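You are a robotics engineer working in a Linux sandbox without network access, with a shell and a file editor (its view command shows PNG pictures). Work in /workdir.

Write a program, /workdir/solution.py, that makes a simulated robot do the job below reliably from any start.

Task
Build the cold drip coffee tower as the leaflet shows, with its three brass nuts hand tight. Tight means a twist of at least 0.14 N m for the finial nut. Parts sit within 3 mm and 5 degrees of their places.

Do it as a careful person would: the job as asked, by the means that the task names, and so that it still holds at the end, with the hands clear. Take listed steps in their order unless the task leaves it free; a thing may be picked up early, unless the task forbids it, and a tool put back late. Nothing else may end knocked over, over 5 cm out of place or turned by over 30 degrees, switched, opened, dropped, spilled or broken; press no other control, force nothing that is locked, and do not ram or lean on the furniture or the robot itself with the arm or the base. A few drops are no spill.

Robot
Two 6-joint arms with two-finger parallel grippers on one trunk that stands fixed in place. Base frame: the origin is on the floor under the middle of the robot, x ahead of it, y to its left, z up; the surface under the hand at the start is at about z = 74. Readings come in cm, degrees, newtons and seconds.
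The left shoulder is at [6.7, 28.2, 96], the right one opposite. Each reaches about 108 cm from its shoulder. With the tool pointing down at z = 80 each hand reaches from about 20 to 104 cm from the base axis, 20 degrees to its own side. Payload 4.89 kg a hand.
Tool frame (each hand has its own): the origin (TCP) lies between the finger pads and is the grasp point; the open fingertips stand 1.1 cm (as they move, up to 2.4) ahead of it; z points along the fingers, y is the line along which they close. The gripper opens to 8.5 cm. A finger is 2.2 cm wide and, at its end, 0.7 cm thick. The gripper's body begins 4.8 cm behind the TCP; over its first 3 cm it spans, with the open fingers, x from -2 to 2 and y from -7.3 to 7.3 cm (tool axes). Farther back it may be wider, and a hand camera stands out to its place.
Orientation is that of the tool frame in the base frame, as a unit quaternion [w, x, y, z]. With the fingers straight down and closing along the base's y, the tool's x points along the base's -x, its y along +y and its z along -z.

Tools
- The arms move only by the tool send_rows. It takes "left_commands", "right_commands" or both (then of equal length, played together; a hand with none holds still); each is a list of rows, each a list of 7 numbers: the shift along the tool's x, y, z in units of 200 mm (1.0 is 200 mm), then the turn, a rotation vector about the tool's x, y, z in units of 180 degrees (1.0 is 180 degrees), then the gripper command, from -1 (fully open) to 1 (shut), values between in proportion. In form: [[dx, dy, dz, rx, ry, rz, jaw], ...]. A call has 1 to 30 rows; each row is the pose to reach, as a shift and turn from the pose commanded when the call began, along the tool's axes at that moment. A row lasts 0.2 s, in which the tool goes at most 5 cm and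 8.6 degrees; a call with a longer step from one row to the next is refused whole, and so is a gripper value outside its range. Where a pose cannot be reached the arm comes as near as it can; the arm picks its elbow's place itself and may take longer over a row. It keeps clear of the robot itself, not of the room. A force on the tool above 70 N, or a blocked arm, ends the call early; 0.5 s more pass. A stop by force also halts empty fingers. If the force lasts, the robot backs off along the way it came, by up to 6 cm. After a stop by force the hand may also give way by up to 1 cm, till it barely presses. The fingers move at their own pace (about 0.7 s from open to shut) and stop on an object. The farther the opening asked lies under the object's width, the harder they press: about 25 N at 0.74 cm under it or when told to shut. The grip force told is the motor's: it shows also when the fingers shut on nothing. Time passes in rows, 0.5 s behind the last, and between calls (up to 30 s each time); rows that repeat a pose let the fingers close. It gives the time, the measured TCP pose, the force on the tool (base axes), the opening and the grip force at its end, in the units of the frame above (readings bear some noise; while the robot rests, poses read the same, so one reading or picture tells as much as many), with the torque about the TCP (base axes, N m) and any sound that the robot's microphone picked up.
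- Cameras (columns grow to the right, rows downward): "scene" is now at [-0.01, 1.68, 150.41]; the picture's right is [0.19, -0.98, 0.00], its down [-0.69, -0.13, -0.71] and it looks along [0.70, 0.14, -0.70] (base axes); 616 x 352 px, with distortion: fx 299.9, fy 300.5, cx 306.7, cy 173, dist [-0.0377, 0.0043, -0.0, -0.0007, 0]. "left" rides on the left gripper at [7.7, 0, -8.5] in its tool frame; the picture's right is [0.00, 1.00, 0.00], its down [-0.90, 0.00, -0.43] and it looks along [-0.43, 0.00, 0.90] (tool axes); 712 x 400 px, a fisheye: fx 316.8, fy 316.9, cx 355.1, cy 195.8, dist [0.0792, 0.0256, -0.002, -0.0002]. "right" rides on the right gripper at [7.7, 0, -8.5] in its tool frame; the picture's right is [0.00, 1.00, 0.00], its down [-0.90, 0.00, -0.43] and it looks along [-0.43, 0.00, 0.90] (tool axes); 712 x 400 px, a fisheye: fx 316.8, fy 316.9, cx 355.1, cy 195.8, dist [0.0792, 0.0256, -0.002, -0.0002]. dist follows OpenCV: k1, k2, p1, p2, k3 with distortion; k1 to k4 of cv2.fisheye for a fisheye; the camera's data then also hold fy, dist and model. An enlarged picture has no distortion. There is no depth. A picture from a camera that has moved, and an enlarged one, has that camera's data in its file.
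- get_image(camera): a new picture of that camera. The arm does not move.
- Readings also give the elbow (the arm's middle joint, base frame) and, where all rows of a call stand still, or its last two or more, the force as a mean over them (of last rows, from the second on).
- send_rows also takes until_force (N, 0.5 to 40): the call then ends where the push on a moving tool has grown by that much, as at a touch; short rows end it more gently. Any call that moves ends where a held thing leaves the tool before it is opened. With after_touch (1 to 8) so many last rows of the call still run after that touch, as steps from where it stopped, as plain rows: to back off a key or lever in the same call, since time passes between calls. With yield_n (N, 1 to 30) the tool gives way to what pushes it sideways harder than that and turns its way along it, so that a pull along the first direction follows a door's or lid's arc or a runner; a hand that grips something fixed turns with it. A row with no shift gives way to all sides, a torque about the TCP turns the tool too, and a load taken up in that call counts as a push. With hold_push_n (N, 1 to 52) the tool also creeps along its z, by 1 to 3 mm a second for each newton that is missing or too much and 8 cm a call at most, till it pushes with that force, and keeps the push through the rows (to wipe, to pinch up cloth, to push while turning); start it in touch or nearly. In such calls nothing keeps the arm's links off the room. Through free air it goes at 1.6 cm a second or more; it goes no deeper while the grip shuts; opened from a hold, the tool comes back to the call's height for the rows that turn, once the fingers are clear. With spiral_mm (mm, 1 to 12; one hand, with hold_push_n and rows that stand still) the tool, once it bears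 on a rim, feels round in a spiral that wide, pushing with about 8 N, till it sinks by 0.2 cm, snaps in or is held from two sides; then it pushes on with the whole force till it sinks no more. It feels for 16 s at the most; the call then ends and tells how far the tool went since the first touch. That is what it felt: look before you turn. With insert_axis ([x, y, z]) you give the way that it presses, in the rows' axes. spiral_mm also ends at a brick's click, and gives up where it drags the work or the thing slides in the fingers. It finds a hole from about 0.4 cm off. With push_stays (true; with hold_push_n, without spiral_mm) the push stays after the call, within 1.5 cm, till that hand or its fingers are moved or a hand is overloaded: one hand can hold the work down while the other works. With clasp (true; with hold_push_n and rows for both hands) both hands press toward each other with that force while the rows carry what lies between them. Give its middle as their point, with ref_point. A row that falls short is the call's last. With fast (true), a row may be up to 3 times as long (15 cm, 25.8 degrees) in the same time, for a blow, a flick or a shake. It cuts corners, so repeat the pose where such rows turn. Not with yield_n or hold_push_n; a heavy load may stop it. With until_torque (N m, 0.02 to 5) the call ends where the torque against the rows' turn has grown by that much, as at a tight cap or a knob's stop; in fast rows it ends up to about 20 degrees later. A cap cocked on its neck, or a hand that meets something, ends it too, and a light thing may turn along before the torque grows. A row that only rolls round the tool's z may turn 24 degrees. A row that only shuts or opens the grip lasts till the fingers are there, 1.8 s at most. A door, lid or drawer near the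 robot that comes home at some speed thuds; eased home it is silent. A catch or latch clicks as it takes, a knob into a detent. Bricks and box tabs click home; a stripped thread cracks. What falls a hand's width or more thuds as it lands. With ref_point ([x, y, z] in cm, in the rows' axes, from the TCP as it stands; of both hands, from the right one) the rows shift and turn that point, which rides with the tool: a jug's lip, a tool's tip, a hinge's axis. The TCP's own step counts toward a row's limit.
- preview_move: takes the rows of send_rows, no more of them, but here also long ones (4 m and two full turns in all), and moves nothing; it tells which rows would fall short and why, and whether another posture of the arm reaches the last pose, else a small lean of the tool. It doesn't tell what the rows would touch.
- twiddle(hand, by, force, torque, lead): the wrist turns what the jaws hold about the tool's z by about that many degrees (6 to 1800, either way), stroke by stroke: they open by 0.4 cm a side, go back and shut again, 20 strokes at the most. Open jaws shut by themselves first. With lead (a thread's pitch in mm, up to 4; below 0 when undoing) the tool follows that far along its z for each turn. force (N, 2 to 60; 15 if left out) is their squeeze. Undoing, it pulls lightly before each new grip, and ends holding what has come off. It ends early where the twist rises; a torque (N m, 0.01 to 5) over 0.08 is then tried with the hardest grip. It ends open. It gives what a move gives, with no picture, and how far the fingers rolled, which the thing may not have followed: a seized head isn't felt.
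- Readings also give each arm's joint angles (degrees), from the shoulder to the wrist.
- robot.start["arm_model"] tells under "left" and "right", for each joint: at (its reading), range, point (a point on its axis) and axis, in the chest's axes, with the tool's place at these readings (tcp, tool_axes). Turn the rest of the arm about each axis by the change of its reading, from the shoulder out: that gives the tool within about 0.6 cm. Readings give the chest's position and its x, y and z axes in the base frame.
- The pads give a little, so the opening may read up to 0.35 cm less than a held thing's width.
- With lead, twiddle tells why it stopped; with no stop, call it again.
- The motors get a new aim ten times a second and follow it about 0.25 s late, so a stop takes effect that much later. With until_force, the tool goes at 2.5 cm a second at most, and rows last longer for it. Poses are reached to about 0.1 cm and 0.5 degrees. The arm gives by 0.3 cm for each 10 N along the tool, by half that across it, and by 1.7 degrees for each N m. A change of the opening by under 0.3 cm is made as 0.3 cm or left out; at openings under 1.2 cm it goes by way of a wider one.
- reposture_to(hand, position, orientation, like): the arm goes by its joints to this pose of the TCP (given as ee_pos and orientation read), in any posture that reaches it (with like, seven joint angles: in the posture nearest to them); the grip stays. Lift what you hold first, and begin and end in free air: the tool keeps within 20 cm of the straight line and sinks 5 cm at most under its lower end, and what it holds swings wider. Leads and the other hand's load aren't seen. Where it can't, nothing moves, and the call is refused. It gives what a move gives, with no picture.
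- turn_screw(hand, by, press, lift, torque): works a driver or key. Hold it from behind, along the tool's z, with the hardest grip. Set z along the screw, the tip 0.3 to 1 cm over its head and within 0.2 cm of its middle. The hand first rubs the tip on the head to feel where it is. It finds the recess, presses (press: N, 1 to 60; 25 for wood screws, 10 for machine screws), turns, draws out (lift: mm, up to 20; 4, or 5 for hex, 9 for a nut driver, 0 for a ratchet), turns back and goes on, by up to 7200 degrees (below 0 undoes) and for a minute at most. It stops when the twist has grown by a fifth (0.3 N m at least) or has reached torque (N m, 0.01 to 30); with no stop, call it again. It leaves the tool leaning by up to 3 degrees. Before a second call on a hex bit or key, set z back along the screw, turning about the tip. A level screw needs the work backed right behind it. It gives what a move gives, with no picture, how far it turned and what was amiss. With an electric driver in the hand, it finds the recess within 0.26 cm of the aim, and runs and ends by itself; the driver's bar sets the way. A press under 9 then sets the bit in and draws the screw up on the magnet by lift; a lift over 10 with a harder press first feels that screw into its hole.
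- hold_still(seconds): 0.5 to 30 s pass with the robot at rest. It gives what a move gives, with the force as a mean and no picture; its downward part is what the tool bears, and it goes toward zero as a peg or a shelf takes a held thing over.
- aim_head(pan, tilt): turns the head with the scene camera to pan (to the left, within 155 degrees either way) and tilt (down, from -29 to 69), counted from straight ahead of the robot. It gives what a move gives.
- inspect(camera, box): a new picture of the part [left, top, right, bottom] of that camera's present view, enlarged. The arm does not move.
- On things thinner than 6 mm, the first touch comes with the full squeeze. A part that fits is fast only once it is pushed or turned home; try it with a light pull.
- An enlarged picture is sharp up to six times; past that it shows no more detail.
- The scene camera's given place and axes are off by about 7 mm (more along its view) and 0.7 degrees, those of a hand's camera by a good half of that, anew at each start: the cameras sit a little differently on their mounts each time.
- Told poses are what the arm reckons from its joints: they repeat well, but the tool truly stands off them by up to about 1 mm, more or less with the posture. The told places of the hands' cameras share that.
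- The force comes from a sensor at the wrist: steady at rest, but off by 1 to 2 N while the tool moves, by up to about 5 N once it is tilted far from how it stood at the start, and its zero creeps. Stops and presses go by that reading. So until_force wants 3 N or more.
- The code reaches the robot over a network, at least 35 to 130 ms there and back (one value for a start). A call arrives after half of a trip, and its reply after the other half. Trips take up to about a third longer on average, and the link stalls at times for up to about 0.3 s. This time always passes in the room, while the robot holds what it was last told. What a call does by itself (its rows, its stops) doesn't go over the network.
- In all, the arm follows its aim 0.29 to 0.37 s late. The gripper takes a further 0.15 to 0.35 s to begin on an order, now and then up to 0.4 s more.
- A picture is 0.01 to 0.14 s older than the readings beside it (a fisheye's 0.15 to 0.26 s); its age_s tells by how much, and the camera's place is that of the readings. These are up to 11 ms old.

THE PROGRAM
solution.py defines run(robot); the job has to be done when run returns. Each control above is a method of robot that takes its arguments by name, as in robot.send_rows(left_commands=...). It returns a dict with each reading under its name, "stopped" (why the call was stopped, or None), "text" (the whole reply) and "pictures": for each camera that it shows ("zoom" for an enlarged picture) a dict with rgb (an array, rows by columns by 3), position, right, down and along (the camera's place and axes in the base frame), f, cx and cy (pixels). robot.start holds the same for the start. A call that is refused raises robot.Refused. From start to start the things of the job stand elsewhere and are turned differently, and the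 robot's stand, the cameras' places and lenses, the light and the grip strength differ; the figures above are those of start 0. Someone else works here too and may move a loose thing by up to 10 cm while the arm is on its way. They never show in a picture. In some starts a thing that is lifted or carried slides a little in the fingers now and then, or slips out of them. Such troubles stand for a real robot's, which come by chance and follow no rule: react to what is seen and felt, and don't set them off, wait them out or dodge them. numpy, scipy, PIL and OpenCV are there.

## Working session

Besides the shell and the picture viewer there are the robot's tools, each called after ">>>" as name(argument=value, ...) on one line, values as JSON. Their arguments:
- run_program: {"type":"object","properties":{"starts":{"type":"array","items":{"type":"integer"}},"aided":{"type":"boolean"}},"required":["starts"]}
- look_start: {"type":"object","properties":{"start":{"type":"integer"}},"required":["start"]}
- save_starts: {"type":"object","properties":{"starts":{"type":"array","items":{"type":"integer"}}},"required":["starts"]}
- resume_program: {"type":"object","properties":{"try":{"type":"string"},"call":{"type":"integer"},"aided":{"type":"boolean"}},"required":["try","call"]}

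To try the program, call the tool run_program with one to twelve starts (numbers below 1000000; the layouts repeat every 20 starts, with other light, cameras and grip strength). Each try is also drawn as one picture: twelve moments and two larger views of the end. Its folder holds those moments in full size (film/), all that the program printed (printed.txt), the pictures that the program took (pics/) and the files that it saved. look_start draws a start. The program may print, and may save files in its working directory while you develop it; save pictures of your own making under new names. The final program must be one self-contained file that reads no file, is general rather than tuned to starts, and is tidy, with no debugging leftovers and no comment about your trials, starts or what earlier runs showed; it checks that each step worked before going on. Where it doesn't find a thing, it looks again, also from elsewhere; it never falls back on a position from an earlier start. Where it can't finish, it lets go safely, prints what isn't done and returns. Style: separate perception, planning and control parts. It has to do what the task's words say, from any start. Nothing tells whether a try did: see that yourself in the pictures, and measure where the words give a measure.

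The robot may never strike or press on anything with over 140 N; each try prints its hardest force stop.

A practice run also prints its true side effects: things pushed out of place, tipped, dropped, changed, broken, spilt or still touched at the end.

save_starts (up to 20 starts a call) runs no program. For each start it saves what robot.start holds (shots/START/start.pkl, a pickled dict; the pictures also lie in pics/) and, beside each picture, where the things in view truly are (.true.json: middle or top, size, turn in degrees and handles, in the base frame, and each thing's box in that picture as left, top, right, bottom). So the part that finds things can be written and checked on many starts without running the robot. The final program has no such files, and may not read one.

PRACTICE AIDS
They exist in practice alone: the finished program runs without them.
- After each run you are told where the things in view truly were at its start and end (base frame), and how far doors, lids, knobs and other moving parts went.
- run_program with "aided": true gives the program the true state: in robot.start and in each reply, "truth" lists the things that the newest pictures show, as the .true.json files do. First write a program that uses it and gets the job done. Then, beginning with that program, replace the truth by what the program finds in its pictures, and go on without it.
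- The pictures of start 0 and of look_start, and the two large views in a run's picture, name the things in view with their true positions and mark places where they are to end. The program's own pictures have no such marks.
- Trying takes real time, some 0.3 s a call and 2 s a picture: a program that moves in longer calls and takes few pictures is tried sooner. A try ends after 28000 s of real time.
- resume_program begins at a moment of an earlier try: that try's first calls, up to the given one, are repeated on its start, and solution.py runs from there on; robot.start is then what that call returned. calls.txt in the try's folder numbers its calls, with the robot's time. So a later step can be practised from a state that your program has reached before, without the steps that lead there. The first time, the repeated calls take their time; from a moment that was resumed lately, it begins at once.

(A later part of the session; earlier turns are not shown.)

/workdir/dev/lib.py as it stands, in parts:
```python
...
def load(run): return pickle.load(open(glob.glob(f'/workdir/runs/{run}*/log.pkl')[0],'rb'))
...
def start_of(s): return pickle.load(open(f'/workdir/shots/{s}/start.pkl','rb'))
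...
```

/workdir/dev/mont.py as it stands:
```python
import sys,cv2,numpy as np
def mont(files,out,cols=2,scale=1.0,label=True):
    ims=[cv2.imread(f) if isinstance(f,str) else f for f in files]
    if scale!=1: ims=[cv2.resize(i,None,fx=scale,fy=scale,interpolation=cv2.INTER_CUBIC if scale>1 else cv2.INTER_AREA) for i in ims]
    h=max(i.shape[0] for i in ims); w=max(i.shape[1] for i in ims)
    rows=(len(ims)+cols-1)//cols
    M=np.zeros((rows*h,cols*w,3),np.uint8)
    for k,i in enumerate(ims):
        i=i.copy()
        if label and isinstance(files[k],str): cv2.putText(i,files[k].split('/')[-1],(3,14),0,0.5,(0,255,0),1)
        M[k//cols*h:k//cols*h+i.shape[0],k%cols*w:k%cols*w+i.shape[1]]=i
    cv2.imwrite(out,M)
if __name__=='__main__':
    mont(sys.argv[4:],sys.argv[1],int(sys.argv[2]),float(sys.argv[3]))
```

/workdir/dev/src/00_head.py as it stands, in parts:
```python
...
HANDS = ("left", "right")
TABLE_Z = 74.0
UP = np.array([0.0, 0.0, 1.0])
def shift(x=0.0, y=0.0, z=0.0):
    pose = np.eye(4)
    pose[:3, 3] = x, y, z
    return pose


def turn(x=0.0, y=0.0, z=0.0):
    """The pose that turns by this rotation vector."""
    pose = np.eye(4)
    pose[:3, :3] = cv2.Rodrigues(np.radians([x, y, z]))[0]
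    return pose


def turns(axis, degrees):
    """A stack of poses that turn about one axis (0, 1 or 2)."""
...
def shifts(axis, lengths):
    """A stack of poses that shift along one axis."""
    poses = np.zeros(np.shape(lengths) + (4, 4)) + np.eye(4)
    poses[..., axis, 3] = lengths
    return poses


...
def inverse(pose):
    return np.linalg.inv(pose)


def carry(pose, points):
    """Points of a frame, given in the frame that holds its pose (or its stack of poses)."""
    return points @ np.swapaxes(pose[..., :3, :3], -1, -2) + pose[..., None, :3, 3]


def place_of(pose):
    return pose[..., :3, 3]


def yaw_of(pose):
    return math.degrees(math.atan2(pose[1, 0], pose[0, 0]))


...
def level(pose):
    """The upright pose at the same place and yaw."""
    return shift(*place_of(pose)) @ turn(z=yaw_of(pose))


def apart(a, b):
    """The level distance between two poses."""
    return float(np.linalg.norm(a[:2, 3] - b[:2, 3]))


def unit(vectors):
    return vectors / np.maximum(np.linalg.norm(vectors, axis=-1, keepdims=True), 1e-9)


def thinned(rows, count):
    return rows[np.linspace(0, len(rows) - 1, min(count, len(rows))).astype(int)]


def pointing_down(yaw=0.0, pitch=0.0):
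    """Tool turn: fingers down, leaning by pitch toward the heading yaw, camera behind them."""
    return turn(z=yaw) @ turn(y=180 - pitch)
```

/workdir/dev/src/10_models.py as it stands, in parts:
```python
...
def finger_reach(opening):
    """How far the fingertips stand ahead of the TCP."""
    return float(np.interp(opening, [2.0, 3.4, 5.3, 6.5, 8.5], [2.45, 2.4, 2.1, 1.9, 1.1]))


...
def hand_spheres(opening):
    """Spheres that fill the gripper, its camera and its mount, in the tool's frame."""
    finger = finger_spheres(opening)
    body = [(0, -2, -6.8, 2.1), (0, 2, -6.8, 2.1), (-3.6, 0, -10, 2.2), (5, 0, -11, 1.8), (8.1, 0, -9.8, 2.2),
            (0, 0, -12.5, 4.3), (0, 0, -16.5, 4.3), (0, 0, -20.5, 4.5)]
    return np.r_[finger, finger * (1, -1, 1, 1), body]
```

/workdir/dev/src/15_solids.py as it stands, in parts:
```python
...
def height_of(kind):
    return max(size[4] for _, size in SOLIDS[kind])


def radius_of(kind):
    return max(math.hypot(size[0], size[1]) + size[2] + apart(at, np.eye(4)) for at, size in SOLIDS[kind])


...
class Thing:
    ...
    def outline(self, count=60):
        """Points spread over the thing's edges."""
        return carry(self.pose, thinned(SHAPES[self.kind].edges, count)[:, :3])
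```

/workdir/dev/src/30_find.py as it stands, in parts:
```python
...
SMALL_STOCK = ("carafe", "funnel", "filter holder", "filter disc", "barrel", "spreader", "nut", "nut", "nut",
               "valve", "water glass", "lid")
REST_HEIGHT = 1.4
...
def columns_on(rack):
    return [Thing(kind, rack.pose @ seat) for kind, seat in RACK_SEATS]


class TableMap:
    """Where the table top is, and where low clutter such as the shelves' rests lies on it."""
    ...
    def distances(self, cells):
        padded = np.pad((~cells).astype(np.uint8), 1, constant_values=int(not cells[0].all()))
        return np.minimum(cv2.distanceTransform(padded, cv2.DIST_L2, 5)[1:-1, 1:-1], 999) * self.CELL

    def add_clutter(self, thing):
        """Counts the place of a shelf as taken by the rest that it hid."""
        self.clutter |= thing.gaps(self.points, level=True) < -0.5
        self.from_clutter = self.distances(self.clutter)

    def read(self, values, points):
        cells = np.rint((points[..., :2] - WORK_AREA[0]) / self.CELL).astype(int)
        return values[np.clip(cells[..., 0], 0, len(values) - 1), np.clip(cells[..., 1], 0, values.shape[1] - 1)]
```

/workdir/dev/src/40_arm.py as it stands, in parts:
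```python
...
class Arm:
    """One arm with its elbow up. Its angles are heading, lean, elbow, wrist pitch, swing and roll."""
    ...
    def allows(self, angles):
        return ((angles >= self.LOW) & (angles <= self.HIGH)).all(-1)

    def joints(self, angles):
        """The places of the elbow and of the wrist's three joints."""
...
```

View /tmp/a.png

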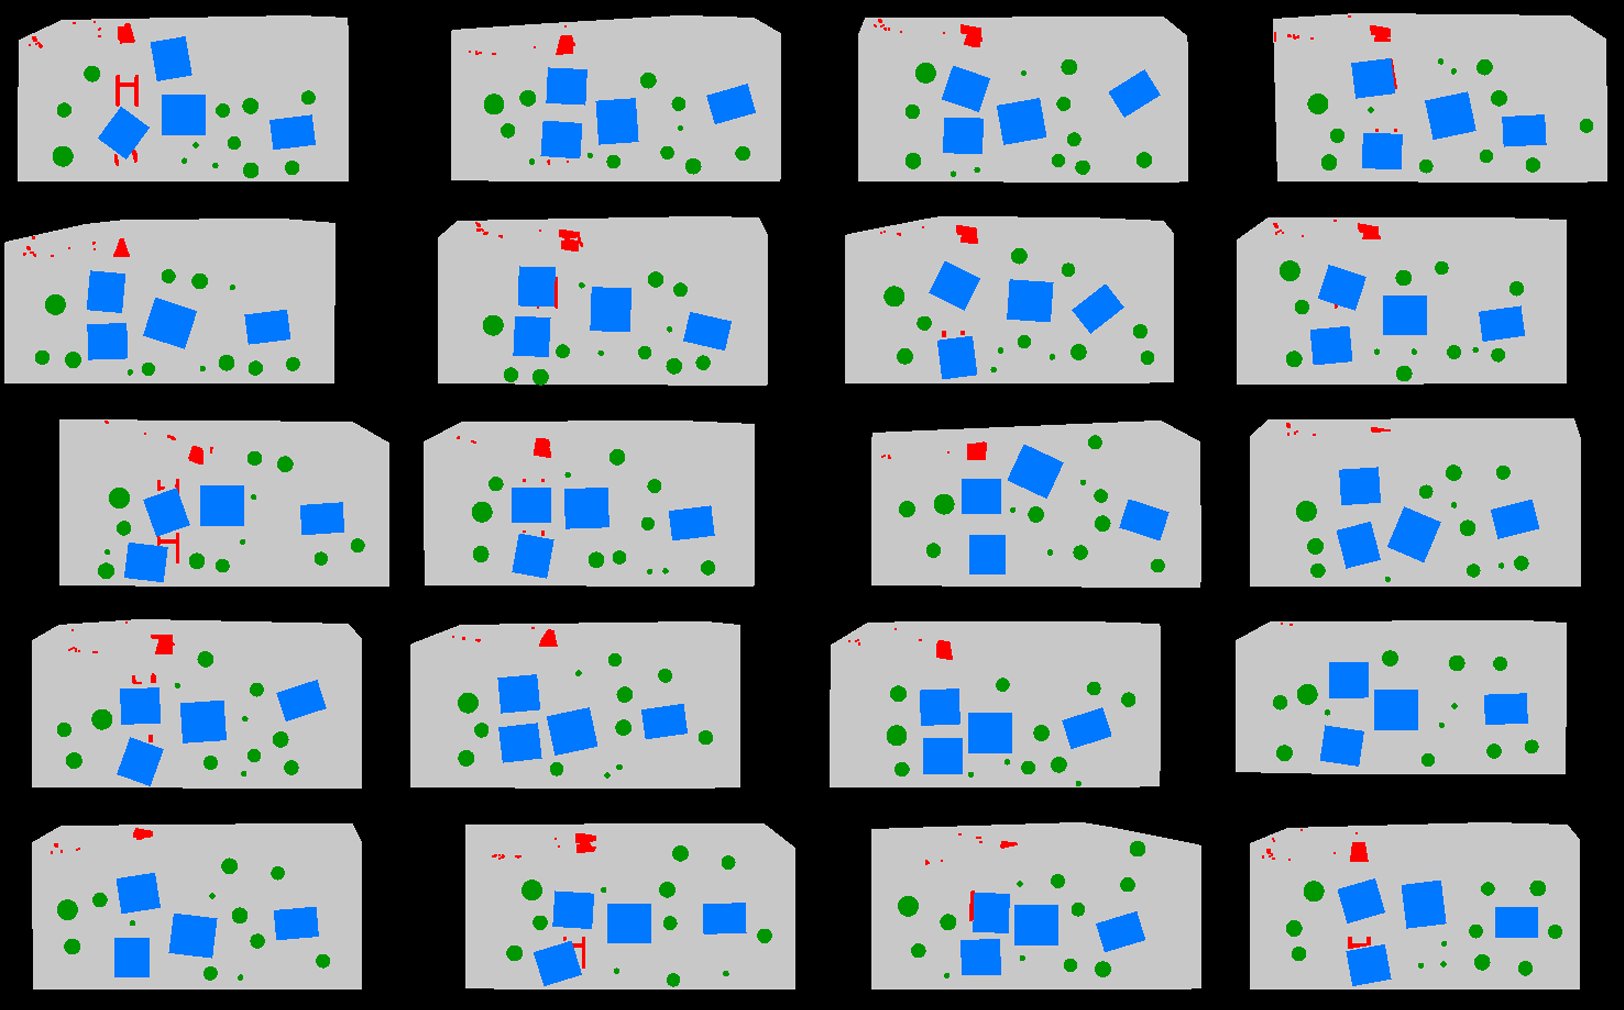

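```bash
cd /workdir; python - <<'E'
s=open('dev/src/30_find.py').read()
a=s.index('        padded = np.pad'); b=s.index('    def add_clutter')
s=s[:a]+'''        return np.minimum(cv2.distanceTransform((~cells).astype(np.uint8), cv2.DIST_L2, 5), 999) * self.CELL

'''+s[b:]
open('dev/src/30_find.py','w').write(s)
s=open('dev/src/40_arm.py').read()
s+='''
    def reaches(self, tools):
        return self.allows(self.angles(tools))

    def link_spheres(self, angles):
        """Spheres (x, y, z, radius) that fill the forearm and the wrist."""
        elbow, first, second, third = np.moveaxis(self.joints(angles), -2, 0)
        points = [elbow + (first - elbow) * share for share in (0.2, 0.4, 0.55, 0.7, 0.85, 1)]
        points = np.stack(points + [(first + second) / 2, second, third], -2)
        radii = np.broadcast_to([5, 5, 5, 5, 5, 6.5, 5, 6.5, 6.5], points.shape[:-1])
        return np.concatenate([points, radii[..., None]], -1)

    def raised(self, tool, z):
        """The tool lifted to a height, and drawn toward the shoulder as far as that takes."""
        inward = np.r_[unit((place_of(self.base) - place_of(tool))[:2]), 0]
        poses = np.array([shift(*(pull * inward + UP * max(0, z - tool[2, 3]))) @ tool for pull in range(30)])
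        return poses[np.argmax(self.reaches(poses))]
'''
open('dev/src/40_arm.py','w').write(s)
E
cat > dev/src/45_room.py <<'E'


HOMES = {"left": shift(45, 50, 110) @ pointing_down(), "right": shift(45, -50, 110) @ pointing_down()}


class Room:
    """All that an arm has to keep clear of."""

    def __init__(self, arms, things, table):
        self.arms, self.things, self.table = arms, things, table
        # Behind the farthest parts stands the leaflet; that side counts as a slope.
        self.ys = np.arange(-80.0, 100.0)
        self.back = np.full(len(self.ys), 98.0)
        for thing in things:
            x, y, _ = thing.outline().T
            aside = np.maximum(np.maximum(y.min() - self.ys, self.ys - y.max()) - 6, 0)
            self.back = np.maximum(self.back, x.max() + 2.5 - aside)

    def of_kind(self, kind, built_in=False):
        return [thing for thing in self.things if thing.kind == kind and thing.built_in == built_in]

    def gaps(self, hand, tools, opening, carried=None, target=None, without=()):
        """The free room round each sphere of an arm, its hand and the points that it carries."""
        arm, other = self.arms[hand], HANDS[hand == "left"]
        local = hand_spheres(opening)
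        if carried is not None:
            local = np.r_[local, np.c_[carried, np.full(len(carried), 0.1)]]
        links = arm.link_spheres(arm.angles(tools))
        points = np.concatenate([carry(tools, local[:, :3]), links[..., :3]], -2)
        radii = np.r_[local[:, 3], links.reshape(-1, *links.shape[-2:])[0, :, 3]]
        x, y, z = np.moveaxis(points - UP * TABLE_Z, -1, 0)
        gaps = np.minimum(z, 0.87 * (np.interp(y, self.ys, self.back) + 0.55 * z - x))
        gaps = np.minimum(gaps, np.hypot(self.table.read(self.table.from_clutter, points),
                                         np.maximum(z - REST_HEIGHT, 0)))
        for *centre, radius in self.arms[other].link_spheres(self.arms[other].angles(HOMES[other]))[3:]:
            gaps = np.minimum(gaps, np.linalg.norm(points - centre, axis=-1) - radius - 4)
        for thing in self.things:
            if thing not in without:
                near = ((np.linalg.norm(points[..., :2] - thing.pose[:2, 3], axis=-1) < radius_of(thing.kind) + radii + 4)
                        & (points[..., 2] < thing.pose[2, 3] + height_of(thing.kind) + radii + 5))
                doubt = 0 if thing.built_in or thing is target else 0.3
                gaps[near] = np.minimum(gaps[near], thing.gaps(points[near]) - doubt)
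        return gaps - radii

    def effort(self, hand, tools, opening, **options):
        """A cost for each row of tool poses; infinite if one is out of reach or touches something."""
        angles = self.arms[hand].angles(tools)
        possible = self.arms[hand].allows(angles).all(-1)
        costs = np.full(possible.shape, np.inf)
        if possible.any():
            gaps = self.gaps(hand, tools[possible], opening, **options).min(1)
            heading, _, elbow, _, swing, roll = np.moveaxis(np.abs(angles[possible]).max(1), -1, 0)
            strain = (heading / 60) ** 2 + (swing / 45) ** 2 + (roll / 170) ** 2
            strain += np.maximum(35 - angles[possible][..., 2].min(1), 0) / 10
            tight = (np.maximum(1.6 - gaps, 0) ** 2).sum(1) * 0.4
            costs[possible] = np.where(gaps.min(1) > 0.08, strain + tight, np.inf)
        return costs

    def route(self, hand, start, goal, opening, carried=None, without=()):
        """Tool poses that lead from start to goal over all that is in the way, or None."""
        arm, best, best_spare = self.arms[hand], None, -np.inf
        hanging = np.r_[hand_spheres(opening)[:, :3], np.zeros((0, 3)) if carried is None else carried]
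        depths = [pose[2, 3] - carry(pose, hanging)[:, 2].min() for pose in (start, goal)]
        for height in [0] * (apart(start, goal) < 6) + [11, 18, 25, 32, 39, 46]:
            over = [arm.raised(pose, TABLE_Z + height + depth) for pose, depth in zip((start, goal), depths)]
            corners = arm.angles(np.array([start, *over, goal]))
            if np.isnan(corners).any():
                continue
            tools = arm.tools(np.concatenate([np.linspace(a, b, int(np.abs(a - b).max() / 1.5) + 2)
                                              for a, b in zip(corners, corners[1:])]))
            gaps = self.gaps(hand, tools, opening, carried, without=without)
            way = np.r_[0, np.cumsum(np.linalg.norm(np.diff(place_of(tools), axis=0), axis=1))][:, None]
            wanted = np.minimum(np.minimum(0.7 * gaps[0] + 0.1 * way, 0.7 * gaps[-1] + 0.1 * (way[-1] - way)), 2.5)
            spare = (gaps - wanted).min()
            if spare > -0.1:
                return tools
            if gaps.min() > 0.05 and spare > best_spare:
                best, best_spare = tools, spare
        return best
E
cat > dev/src/50_grasp.py <<'E'


# For each kind: its width between the pads, the height of the fingertips on it, the greatest pitch.
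GRIPS = {
    "carafe": (5.2, 5.9, 45), "funnel": (5.4, 0.6, 45), "filter holder": (6.0, 1.65, 45),
    "filter disc": (1.2, 0.65, 45), "barrel": (5.2, 2.8, 60), "spreader": (5.4, 0.7, 45), "nut": (2.2, 0.35, 45),
    "valve": (4.5, 2.0, 45), "water glass": (5.9, 5.5, 60), "lid": (1.6, 1.6, 45),
    "long column": (2.0, 8.0, 30), "studded column": (2.0, 6.2, 30),
}
SPARE_OPENING, RELEASE_OPENING = 1.4, 0.9


@dataclass
class Grasp:
    """The tool's pose in a part's frame, and what goes with it."""
    tool: np.ndarray
    width: float
    pitch: float
    back_off: float


@dataclass
class Move:
    """How a hand takes a thing to a seat. The spin is a turn of the thing that doesn't show."""
    hand: str
    grasp: Grasp
    spin: np.ndarray
    seat: np.ndarray
    cost: float


def pinch(frame, width, low, pitch, top):
    """A grasp across the frame's y, with the fingertips at the height low."""
    sine, cosine = abs(math.sin(math.radians(pitch))), math.cos(math.radians(pitch))
    tool = shift(z=low + 0.5 + 0.6 * (sine + cosine)) @ pointing_down(0, pitch) @ shift(z=1.1 - finger_reach(width))
    return Grasp(frame @ tool, width, pitch, max(7.0, top - low + 3))


def grasps_of(kind):
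    if kind == "shelf":
        # One finger goes into the bore and the other outside an edge.
        return [pinch(turn(z=yaw) @ shift(y=(edge + 1.75) / 2) @ turn(z=flip), edge - 1.75, 0.2, pitch, 8)
                for yaw, edge in ((0, 8.05), (90, 7.2), (180, 4.95), (270, 7.2))
                for flip in (0, 180) for pitch in (0, 10, -10, 20, -20)]
    width, low, steepest = GRIPS[kind]
    return [pinch(np.eye(4), width, low, pitch, height_of(kind)) for pitch in range(-steepest, steepest + 1, 15)]


def spins_of(kind):
    return turns(2, np.arange(0, 360, 360 if kind == "shelf" else 90 if kind in ANGULAR else 15))


def first_lift(kind):
    """How far a thing has to go straight up: columns stand on pegs."""
    return 2.5 if kind.endswith("column") else 1.2


def hover_height(kind, depth=0.0):
    """How high over its seat a part is looked at, with the fingers clear of it afterwards."""
    low = GRIPS[kind][1] if kind in GRIPS else 0
    return max(depth + 4.0, height_of(kind) - low + 1.5)


def pick_efforts(room, hand, thing, grasp, spins):
    tools = thing.pose @ spins @ grasp.tool
    way_in = tools[:, None] @ shifts(2, -grasp.back_off * np.array([0, 0.12, 0.3, 0.6, 1]))
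    lifted = shift(z=first_lift(thing.kind)) @ tools[:, None]
    return room.effort(hand, np.concatenate([way_in, lifted], 1), grasp.width + SPARE_OPENING, target=thing)


def place_efforts(room, hand, thing, grasp, seats, hover):
    way_in = shifts(2, hover * np.array([0, 0.15, 0.4, 0.7, 1])) @ (seats @ grasp.tool)[:, None]
    return room.effort(hand, way_in, grasp.width + RELEASE_OPENING, without=[thing])


def ways_to_pick(room, thing, pitches=(-90, 90), hands=HANDS):
    """For each hand and grasp that can take a thing, the best spin. The seat is left open."""
    ways, spins = [], spins_of(thing.kind)
    for hand, grasp in itertools.product(hands, grasps_of(thing.kind)):
        if pitches[0] <= grasp.pitch <= pitches[1]:
            costs = pick_efforts(room, hand, thing, grasp, spins) + abs(grasp.pitch) / 10 + (grasp.pitch > 30) * 3
            if np.isfinite(costs.min()):
                ways.append(Move(hand, grasp, spins[costs.argmin()], None, costs.min()))
    return sorted(ways, key=lambda way: way.cost)


def best_move(room, thing, ways, seat, hover):
    """The cheapest of the ways to pick that also lets the thing be set on the seat, or None."""
    best, seats = None, seat @ spins_of(thing.kind)
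    for way in ways:
        costs = way.cost + place_efforts(room, way.hand, thing, way.grasp, seats, hover)
        if costs.min() < (best.cost if best else np.inf):
            best = Move(way.hand, way.grasp, way.spin, seats[costs.argmin()], costs.min())
    return best


def fitting_move(room, thing, seat, hover):
    """A move into the tower: nuts need an upright tool, and the camera has to see the seat."""
    return best_move(room, thing, ways_to_pick(room, thing, (0, 0) if thing.kind == "nut" else (-15, 30)), seat, hover)


def free_spots(room, thing, keep_off=()):
    """Places where a thing can stand on the bare table, the handiest first."""
    table, radius = room.table, radius_of(thing.kind)
    points = table.points[::6, ::6].reshape(-1, 3)
    gaps = np.minimum(table.read(table.inside, points) - 1, table.read(table.from_clutter, points))
    for other in room.things:
        if other is not thing:
            gaps = np.minimum(gaps, other.gaps(points, level=True) - (3 if other.kind == "foot" else 0))
    for pose in keep_off:
        gaps = np.minimum(gaps, np.linalg.norm(points - place_of(pose), axis=1) - radius_of("foot"))
    reach = np.array([np.linalg.norm((points - place_of(arm.base))[:, :2], axis=1) for arm in room.arms.values()])
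    costs = (np.maximum(radius + 7 - gaps, 0) + np.maximum(reach.min(0) - 84, 0) + 0.15 * np.maximum(reach.max(0) - 88, 0)
             + 0.04 * np.linalg.norm(points - place_of(thing.pose), axis=1))
    order = [k for k in np.argsort(costs) if gaps[k] > radius + 1.5 and points[k, 0] + radius < 97]
    spots = []
    for k in order:
        if len(spots) < 30 and all(np.linalg.norm(points[k] - spot) > 4 for spot in spots):
            spots.append(points[k])
    return [shift(*spot) for spot in spots]


def parking_move(room, thing, useful, keep_off=()):
    """A move to a free spot where useful(room, thing) holds afterwards, or None."""
    ways = ways_to_pick(room, thing)
    for spot in free_spots(room, thing, keep_off):
        for yaw in range(0, 360, 45 if thing.kind in ANGULAR else 360):
            move = best_move(room, thing, ways[:12], spot @ turn(z=yaw), hover_height(thing.kind))
            if move:
                then, parked = copy.copy(room), Thing(thing.kind, move.seat)
                then.things = [other for other in room.things if other is not thing] + [parked]
                if useful(then, parked):
                    return move
    return None
E
cat > dev/src/55_tow.py <<'E'


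NUT_HOVER_Z = 107.5
TOW_STEP = 0.5


@dataclass
class Tow:
    """The foot is drawn by one of its pegs; path holds its poses on the way."""
    post: np.ndarray
    path: np.ndarray
    in_the_way: list


def trailing(foot, post, headings, count):
    """The poses of the foot as a peg is drawn straight along each heading: it trails behind the peg."""
    ways = np.c_[np.cos(np.radians(headings)), np.sin(np.radians(headings))]
    pegs, yaws, path = np.tile((foot @ post)[:2, 3], (len(ways), 1)), np.full(len(ways), yaw_of(foot)), []
    lever = place_of(post) - place_of(FOOT_MIDDLE)
    for _ in range(count):
        poses = shifts(0, pegs[:, 0]) @ shifts(1, pegs[:, 1]) @ shift(z=foot[2, 3]) @ turns(2, yaws)
        path.append(poses @ inverse(post))
        arms = poses[:, :2, :3] @ lever
        swing = (arms[:, 0] * ways[:, 1] - arms[:, 1] * ways[:, 0]) / (9.0 ** 2 + lever @ lever)
        pegs, yaws = pegs + TOW_STEP * ways, yaws + np.degrees(swing) * TOW_STEP
    return np.stack(path, 1)


def site_faults(room, feet):
    """For poses of the foot: the least elbow bend that a nut leaves, and how far off the farther arm is."""
    tools = np.zeros(feet.shape[:-2] + (3, 4, 4)) + pointing_down()
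    tools[..., :3, 3] = carry(feet, place_of(np.array(POSTS))) * (1, 1, 0) + UP * NUT_HOVER_Z
    bends = np.max([np.nan_to_num(arm.angles(tools)[..., 2]) for arm in room.arms.values()], 0).min(-1)
    reach = [np.linalg.norm((place_of(feet) - place_of(arm.base))[..., :2], axis=-1) for arm in room.arms.values()]
    return bends, np.max(reach, 0)


def peg_moves(room, foot, post, heading):
    """The hands and grasps that can hold a peg, best first; across the pull the pads hold it best."""
    moves, spins, peg = [], post @ spins_of("foot"), 1.0
    for hand, pitch in itertools.product(HANDS, (0, 15, -15, 30, -30, 45, -45)):
        grasp = pinch(np.eye(4), peg, 2.25, pitch, 8)
        costs = pick_efforts(room, hand, foot, grasp, spins) + abs(pitch) / 10
        costs += 2 * np.abs((foot.pose @ spins)[:, :2, 0] @ heading)
        moves += [Move(hand, grasp, spin, None, cost) for spin, cost in zip(spins, costs) if np.isfinite(cost)]
    return sorted(moves, key=lambda move: move.cost)


def plan_tow(room, foot):
    """The best straight pull that brings the tower's top within reach, or None if none is needed."""
    bend, reach = site_faults(room, foot.pose)
    if bend > 20 and reach < 88:
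        return None
    rim = carry(FOOT_MIDDLE, np.array([(8 * a, 7.3 * b, 0) for a in np.linspace(-1, 1, 7)
                                       for b in np.linspace(-1, 1, 7) if max(abs(a), abs(b)) == 1]))
    best, best_cost = None, np.inf
    for post in POSTS:
        headings = np.arange(100, 261, 5)
        paths = trailing(foot.pose, post, headings, 90)
        points = carry(paths, rim)
        fixed = room.table.read(room.table.from_clutter, points).min(-1)
        small = {}
        for thing in room.things:
            if thing.kind in SMALL_STOCK:
                gaps = Thing("foot", np.eye(4)).gaps(place_of(inverse(paths) @ thing.pose), level=True)
                small[thing] = np.minimum.accumulate(gaps - radius_of(thing.kind), 1) < min(1.5, 0.7 * (gaps[0, 0] - radius_of(thing.kind)))
            elif thing is not foot:
                fixed = np.minimum(fixed, thing.gaps(points, level=True).min(-1))
        lengths = np.arange(paths.shape[1]) * TOW_STEP
        allowed = fixed >= np.minimum(0.7 * fixed[0, 0] + 0.04 * lengths, 2)
        allowed &= room.table.read(room.table.inside, points).min(-1) > 1.5
        bends, reaches = site_faults(room, paths)
        lever = (foot.pose @ post - foot.pose @ FOOT_MIDDLE)[:2, 3]
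        leading = np.c_[np.cos(np.radians(headings)), np.sin(np.radians(headings))] @ unit(lever)
        costs = (0.15 * lengths + 1.5 * sum(small.values()) + 0.5 * np.maximum(32 - bends, 0) + 30 * (bends < 22)
                 + 0.5 * np.maximum(reaches - 82, 0) + 0.6 * np.maximum(5 - fixed, 0) + 2 * (1 - leading[:, None]))
        costs[~np.logical_and.accumulate(allowed, 1) | (lengths < 1)] = np.inf
        row, end = np.unravel_index(costs.argmin(), costs.shape)
        if costs[row, end] < best_cost and peg_moves(room, foot, post, unit(lever)):
            best_cost = costs[row, end]
            best = Tow(post, paths[row, :end + 1], [thing for thing in small if small[thing][row, end]])
    if bend > 20 and (best is None or len(best.path) < 6):
        return None
    if best is None:
        raise Mishap("there is no free way to draw the foot nearer")
    return best
E
cat > dev/src/58_steps.py <<'E'


@dataclass
class Stage:
    """A part, the kind of part that it goes onto, its pose on that, and how deep the two engage."""
    kind: str
    base: str
    offset: np.ndarray
    depth: float


LEAFLET = [
    Stage("carafe", "foot", shift(z=2), 0.5),
    Stage("funnel", "carafe", shift(z=7.08), 0.9),
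    *[Stage("long column", "foot", post @ shift(z=2), 1.5) for post in POSTS],
    Stage("shelf", "foot", shift(z=13.8), 2.7),
    Stage("filter holder", "shelf", shift(z=-0.3), 1.5),
    Stage("filter disc", "filter holder", shift(z=1.9), 1.2),
    Stage("barrel", "filter holder", shift(z=2.3), 0.8),
    Stage("spreader", "barrel", shift(z=5.08), 0.7),
    *[Stage("studded column", "shelf", post @ shift(z=1.2), 1.5) for post in POSTS],
    Stage("shelf", "shelf", shift(z=11.2), 2.4),
    *[Stage("nut", "shelf", post @ shift(z=1.2), 1.2) for post in POSTS],
    Stage("valve", "shelf", shift(z=-0.2), 1.4),
    Stage("water glass", "valve", shift(z=1.8), 1.6),
    Stage("lid", "water glass", shift(z=8.2), 0.8),
]


def base_of(room, stage):
    return max((thing for thing in room.things if thing.kind == stage.base and thing.built_in),
               key=lambda thing: thing.pose[2, 3])
E
cat >> dev/src/00_head.py <<'E'


class Mishap(Exception):
    """A step didn't go as planned."""
E
cat > dev/simplan.py <<'E'
exec(open('/workdir/dev/lib.py').read())
S=pickle.load(open('/workdir/dev/stock.pkl','rb')); MP=pickle.load(open('/workdir/dev/maps.pkl','rb'))
def room_of(s):
    st=start_of(s); th=[Thing(*t) for t in S[s] if t[0]!='leaflet']; tm=TableMap.__new__(TableMap); vars(tm).update(MP[s])
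    th+=columns_on(next(t for t in th if t.kind=='rack'))
    return Room({h:Arm(st,h) for h in HANDS},th,tm)
def do(room,t,m,hover,log):
    T=t.pose@m.spin@m.grasp.tool; a=T@shift(z=-m.grasp.back_off); G=m.seat@m.grasp.tool
    if room.route(m.hand,HOMES[m.hand],a,m.grasp.width+1.4) is None: log.append('NOROUTE-IN')
    car=carry(inverse(m.grasp.tool),thinned(SHAPES[t.kind].edges,80)[:,:3])
    if room.route(m.hand,shift(z=first_lift(t.kind))@T,shift(z=hover)@G,m.grasp.width,car,[t]) is None: log.append('NOROUTE-CARRY')
    if t.kind=='shelf' and t.pose[2,3]>74.4: room.table.add_clutter(t)
    t.pose=m.seat
    if room.route(m.hand,shift(z=hover)@G,HOMES[m.hand],m.grasp.width+.9) is None: log.append('NOROUTE-OUT')
def sim(s):
    room=room_of(s); foot=room.of_kind('foot')[0]; log=[]; t0=time.time(); p0=place_of(foot.pose)[:2].round()
    for it in range(20):
        tow=plan_tow(room,foot)
        if tow is None: break
        if tow.in_the_way:
            t=tow.in_the_way[0]; m=parking_move(room,t,lambda r,t:ways_to_pick(r,t,(0,0)),tow.path[::4].tolist() and tow.path)
            if m is None: log.append('CANNOT PARK '+t.kind); return print(s,log)
            do(room,t,m,hover_height(t.kind),log); log.append('park '+t.kind)
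        else:
            h=unit((tow.path[-1]@tow.post-tow.path[0]@tow.post)[:2,3]); m=peg_moves(room,foot,tow.post,h)[0]
            foot.pose=tow.path[min(10,len(tow.path)-1)]; log.append(f'tow{m.hand[0]}{m.grasp.pitch}')
    log.append(f'{p0}->{place_of(foot.pose)[:2].round()} {np.round(site_faults(room,foot.pose))}'); foot.built_in=True
    for st in LEAFLET:
        seat=level(base_of(room,st).pose)@st.offset; hv=hover_height(st.kind,st.depth)
        for k in range(2):
            c=[(m,t) for t in room.of_kind(st.kind) for m in [fitting_move(room,t,seat,hv)] if m]
            if c: break
            for t in room.of_kind(st.kind):
                m=parking_move(room,t,lambda r,t:fitting_move(r,t,seat,hv))
                if m: break
            if m is None: log.append('STUCK '+st.kind); break
            log.append(f'RELAY {t.kind} {m.hand[0]}{m.grasp.pitch}'); do(room,t,m,hover_height(t.kind),log)
        if c:
            m,t=min(c,key=lambda c:c[0].cost); do(room,t,m,hv,log); log.append(f'{st.kind[:4]}:{m.hand[0]}{m.grasp.pitch or ""}')
        else: t=room.of_kind(st.kind)[0]; t.pose=seat
        t.built_in=True
    print(s,round(time.time()-t0),' '.join(log),flush=True)
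if __name__=='__main__':
    for s in sys.argv[1:]: sim(int(s))
E
export OMP_NUM_THREADS=1 OPENBLAS_NUM_THREADS=1; (python dev/simplan.py 0 1 2 3 4 5 6 7 8 9 > /tmp/p0.txt 2>&1 & python dev/simplan.py 10 11 12 13 14 15 16 17 18 19 > /tmp/p1.txt 2>&1; wait); cat /tmp/p0.txt /tmp/p1.txt
```

```text
0 6 park filter disc park nut towl0 towl0 [82. 18.]->[75. 11.] [33. 87.] cara:l funn:l long:l15 long:r15 long:r shel:l filt:l15 filt:l15 barr:r15 spre:l stud:l15 stud:l15 stud:r shel:l20 nut:l RELAY nut l15 nut:l RELAY nut l15 nut:l valv:r15 wate:r15 lid:l15
1 4 park filter disc towl0 towl0 [81.  7.]->[72.  1.] [27. 79.] cara:l funn:l long:r long:r long:r shel:l filt:l filt:r15 barr:r spre:r stud:r stud:r stud:r shel:l nut:l nut:r nut:l valv:r wate:r30 lid:r15
2 4 towl0 towl0 [79.  8.]->[72.  6.] [32. 82.] cara:l15 funn:l long:r long:r15 long:r15 shel:l filt:l filt:r15 barr:r spre:r stud:r15 stud:r stud:r shel:l nut:l nut:l RELAY nut l30 nut:r NOROUTE-CARRY valv:r15 wate:r30 lid:r15
3 4 towl0 towl0 [82. -0.]->[73. -1.] [25. 79.] cara:l funn:l long:r long:r long:r shel:l filt:l filt:l15 barr:r spre:r stud:r15 stud:r stud:r shel:l nut:l RELAY nut l-45 nut:l RELAY nut l-45 nut:l valv:r15 wate:r30 lid:r15
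4 5 park nut towl0 towl0 towl0 [80. 23.]->[68. 15.] [55. 84.] cara:l funn:l long:l15 long:r long:r shel:l filt:l filt:r15 barr:l15 spre:l stud:l stud:r15 stud:r shel:l nut:l RELAY nut r30 nut:l nut:r valv:l wate:l30 lid:r30
5 4 park nut towr15 towr15 towr15 [85.  9.]->[72.  8.] [36. 83.] cara:l funn:l long:r15 long:r long:r shel:l filt:l filt:l15 barr:r15 spre:r stud:r15 stud:r stud:r shel:l nut:l nut:r nut:l valv:r15 wate:r30 lid:r15
6 6 park valve towl0 towl0 towl0 [88.  5.]->[76.  5.] [26. 84.] cara:l funn:l long:r15 long:r long:r shel:l filt:l filt:r30 barr:r spre:r stud:l15 stud:r stud:r shel:l nut:l RELAY nut l15 nut:l RELAY nut l15 nut:l valv:r15 RELAY water glass l-45 wate:r15 lid:r30
7 5 park nut towl0 towl0 [82. 16.]->[74. 12.] [32. 87.] cara:l15 funn:l long:r15 long:r15 long:r shel:l filt:l filt:r15 barr:l spre:r15 stud:l15 stud:l15 stud:r shel:l nut:l RELAY nut r-15 nut:l nut:r RELAY valve r-45 valv:r15 wate:l30 lid:l15
8 7 park nut park nut towr0 towr0 towr0 towr0 [87.  4.]->[74. -8.] [33. 84.] cara:l funn:l long:r long:r long:r shel:l filt:l filt:r15 barr:r STUCK spreader stud:r stud:r stud:r shel:l nut:r nut:l RELAY nut l15 nut:r valv:r wate:r30 lid:r15
9 6 park filter disc park lid towl0 towl0 towl0 [86. 19.]->[74. 11.] [33. 86.] cara:l funn:l15 long:r15 long:r15 long:r shel:l filt:l filt:r15 barr:r15 spre:r15 stud:l15 stud:r15 stud:r shel:l nut:l RELAY nut r-15 nut:l RELAY nut l15 nut:r valv:r15 RELAY water glass l-60 wate:l15 lid:l15
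10 7 park nut park nut park water glass towl15 towl15 towl0 towr0 towr0 [101.   3.]->[77.  1.] [21. 83.] cara:l funn:l long:r long:r long:r15 shel:l filt:l filt:r15 STUCK barrel spre:r stud:r stud:r stud:r15 shel:l nut:r nut:r RELAY nut r30 nut:l valv:r15 wate:r15 lid:r15
11 3 towl0 [77. 14.]->[75. 10.] [31. 86.] cara:l funn:l long:r long:r15 long:r shel:l filt:l filt:l15 barr:r15 spre:r15 stud:r stud:r15 stud:r15 shel:l nut:l nut:l RELAY nut r15 nut:l valv:r15 wate:r30 lid:r30
12 7 park barrel towl0 towl0 [83. 11.]->[74.  9.] [31. 85.] cara:l funn:l long:r long:r long:r15 shel:l filt:l filt:r15 barr:r spre:l stud:r stud:r15 stud:r15 shel:l nut:r RELAY nut l15 nut:l RELAY nut r15 nut:l valv:r15 RELAY water glass l-45 wate:r15 lid:r30
13 6 park filter disc towl0 towl0 [80. 24.]->[72. 20.] [54. 90.] cara:l funn:l long:r long:l long:l15 shel:l filt:l filt:l15 barr:r30 spre:r15 stud:l15 stud:l15 stud:l30 shel:l RELAY nut l15 nut:l RELAY nut r30 nut:l RELAY nut r15 nut:l RELAY valve l-45 NOROUTE-IN valv:l wate:r30 lid:r30
14 6 park barrel park nut towl0 towl0 [77. 20.]->[69. 15.] [53. 85.] cara:l funn:l long:l15 long:r long:r shel:l filt:l filt:r15 barr:r spre:r15 stud:l stud:l15 stud:r shel:l nut:l RELAY nut l15 nut:l nut:r valv:l30 wate:r15 lid:l30
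15 7 park nut park valve towl0 towl0 towl0 [86. 20.]->[75.  9.] [24. 86.] cara:l funn:l long:r15 long:r15 long:r15 shel:l filt:l filt:r15 barr:r30 spre:l stud:r30 stud:r15 stud:r shel:l nut:l RELAY nut r15 nut:l RELAY nut r15 nut:r valv:l wate:l30 RELAY lid r-45 lid:r30
16 4 park filter disc towl0 [77. 15.]->[74. 11.] [35. 86.] cara:l funn:l long:r15 long:r long:r shel:l filt:l filt:r15 barr:r spre:r15 stud:l15 stud:r15 stud:r shel:l nut:l nut:l RELAY nut r30 nut:r valv:r30 RELAY water glass r-45 wate:l15 lid:r30
17 5 towl0 towl0 towl0 [82.  3.]->[72. -0.] [33. 78.] cara:l funn:l long:r long:r long:r shel:l filt:l filt:r15 barr:r30 spre:r stud:r stud:r stud:r shel:l RELAY nut l15 nut:l nut:r RELAY nut r15 nut:r valv:r RELAY water glass r-45 wate:r lid:r15
18 5 park nut park valve towr0 towr0 [81.  3.]->[74. -4.] [21. 82.] cara:l funn:l long:r long:r long:r shel:l filt:l filt:r barr:r30 spre:r15 stud:r stud:r stud:r shel:l RELAY nut r15 nut:r nut:l RELAY nut l30 nut:l valv:r RELAY water glass r-45 wate:r lid:r15
19 7 park nut park nut park nut towr15 towr15 towl0 towl0 [90.  9.]->[72.  3.] [32. 79.] cara:l funn:l long:r long:r long:r shel:l filt:l filt:r15 barr:r spre:r stud:r stud:r stud:r shel:l RELAY nut r15 nut:l nut:r RELAY nut l15 nut:r valv:r15 wate:r15 lid:r15
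```

```bash
cd /workdir; cat > /tmp/d.py <<'E'
exec(open('/workdir/dev/simplan.py').read().split("if __name__")[0])
print(start_of(0)['arm_model']['right']['range'])
for s,k in ((8,'spreader'),(10,'barrel'),(17,'water glass')):
    room=room_of(s); t=room.of_kind(k)[0]; print(s,k,place_of(t.pose),[round(apart(t.pose,a.base),1) for a in room.arms.values()])
    print([(w.hand,w.grasp.pitch,round(w.cost,1)) for w in ways_to_pick(room,t)])
    arm=room.arms['right']; spins=turns(2,np.arange(0,360,2.5))
    for p in (-75,-60,-52,-45,45,52,60):
        g=pinch(np.eye(4),*GRIPS[k][:2],p,height_of(k)); T=t.pose@spins@g.tool; A=arm.angles(T); ok=~np.isnan(A).any(1)
        if ok.any():
            G=room.gaps('right',T[ok],g.width+1.4,target=t); b=A[ok][:,2].argmax()
            print(p,ok.sum(),arm.allows(A).sum(),A[ok][b].round(),G[b].min().round(2),G[b].argmin())
E
python /tmp/d.py
```

```text
[[-170.0, 170.0], [-95.0, 112.0], [0.0, 0.0], [2.0, 164.0], [-66.0, 273.0], [-170.0, 170.0], [-175.0, 175.0]]
8 spreader [104.82  -8.    74.  ] [110.7, 104.5]
[]
-75 17 1 [   9.   95.   24.  -75.   11. -177.] -7.69 43
-60 29 15 [   9.   86.   34.  -59.   12. -173.] -5.13 43
-52 29 18 [   9.   83.   33.  -51.   11. -172.] -4.62 43
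-45 27 16 [   9.   83.   29.  -44.    9. -171.] -5.4 43
45 27 25 [  9.  83.  29. -44.   9.   9.] -5.4 43
52 29 28 [  9.  83.  33. -51.  11.   8.] -4.62 43
60 29 27 [  9.  86.  34. -59.  12.   7.] -5.13 43
10 barrel [110.66 -18.36  74.  ] [120.8, 107.3]
[]
-60 15 4 [   3.   91.   19.  -59.   10. -174.] -7.34 43
-52 15 4 [   3.   89.   17.  -51.    9. -173.] -7.07 43
-45 3 0 [   4.   93.    4.  -44.    8. -172.] -5.55 43
45 3 0 [  4.  93.   4. -44.   8.   8.] -5.55 43
52 15 11 [  3.  89.  17. -51.   9.   7.] -7.07 43
60 15 13 [  3.  91.  19. -59.  10.   6.] -7.34 43
17 water glass [108.1 -15.2  74. ] [117.0, 105.5]
[]
-75 18 1 [   5.   91.   25.  -75.    9. -177.] -5.92 43
-60 27 12 [   5.   83.   32.  -59.   11. -174.] -5.93 43
-52 27 14 [   5.   81.   30.  -51.   10. -172.] -3.89 43
-45 23 12 [   5.   81.   25.  -44.    9. -171.] -3.75 43
45 23 21 [  5.  81.  25. -44.   9.   9.] -3.75 43
52 27 25 [  5.  81.  30. -51.  10.   8.] -3.89 43
60 27 25 [  5.  83.  32. -59.  11.   6.] -5.93 43
```

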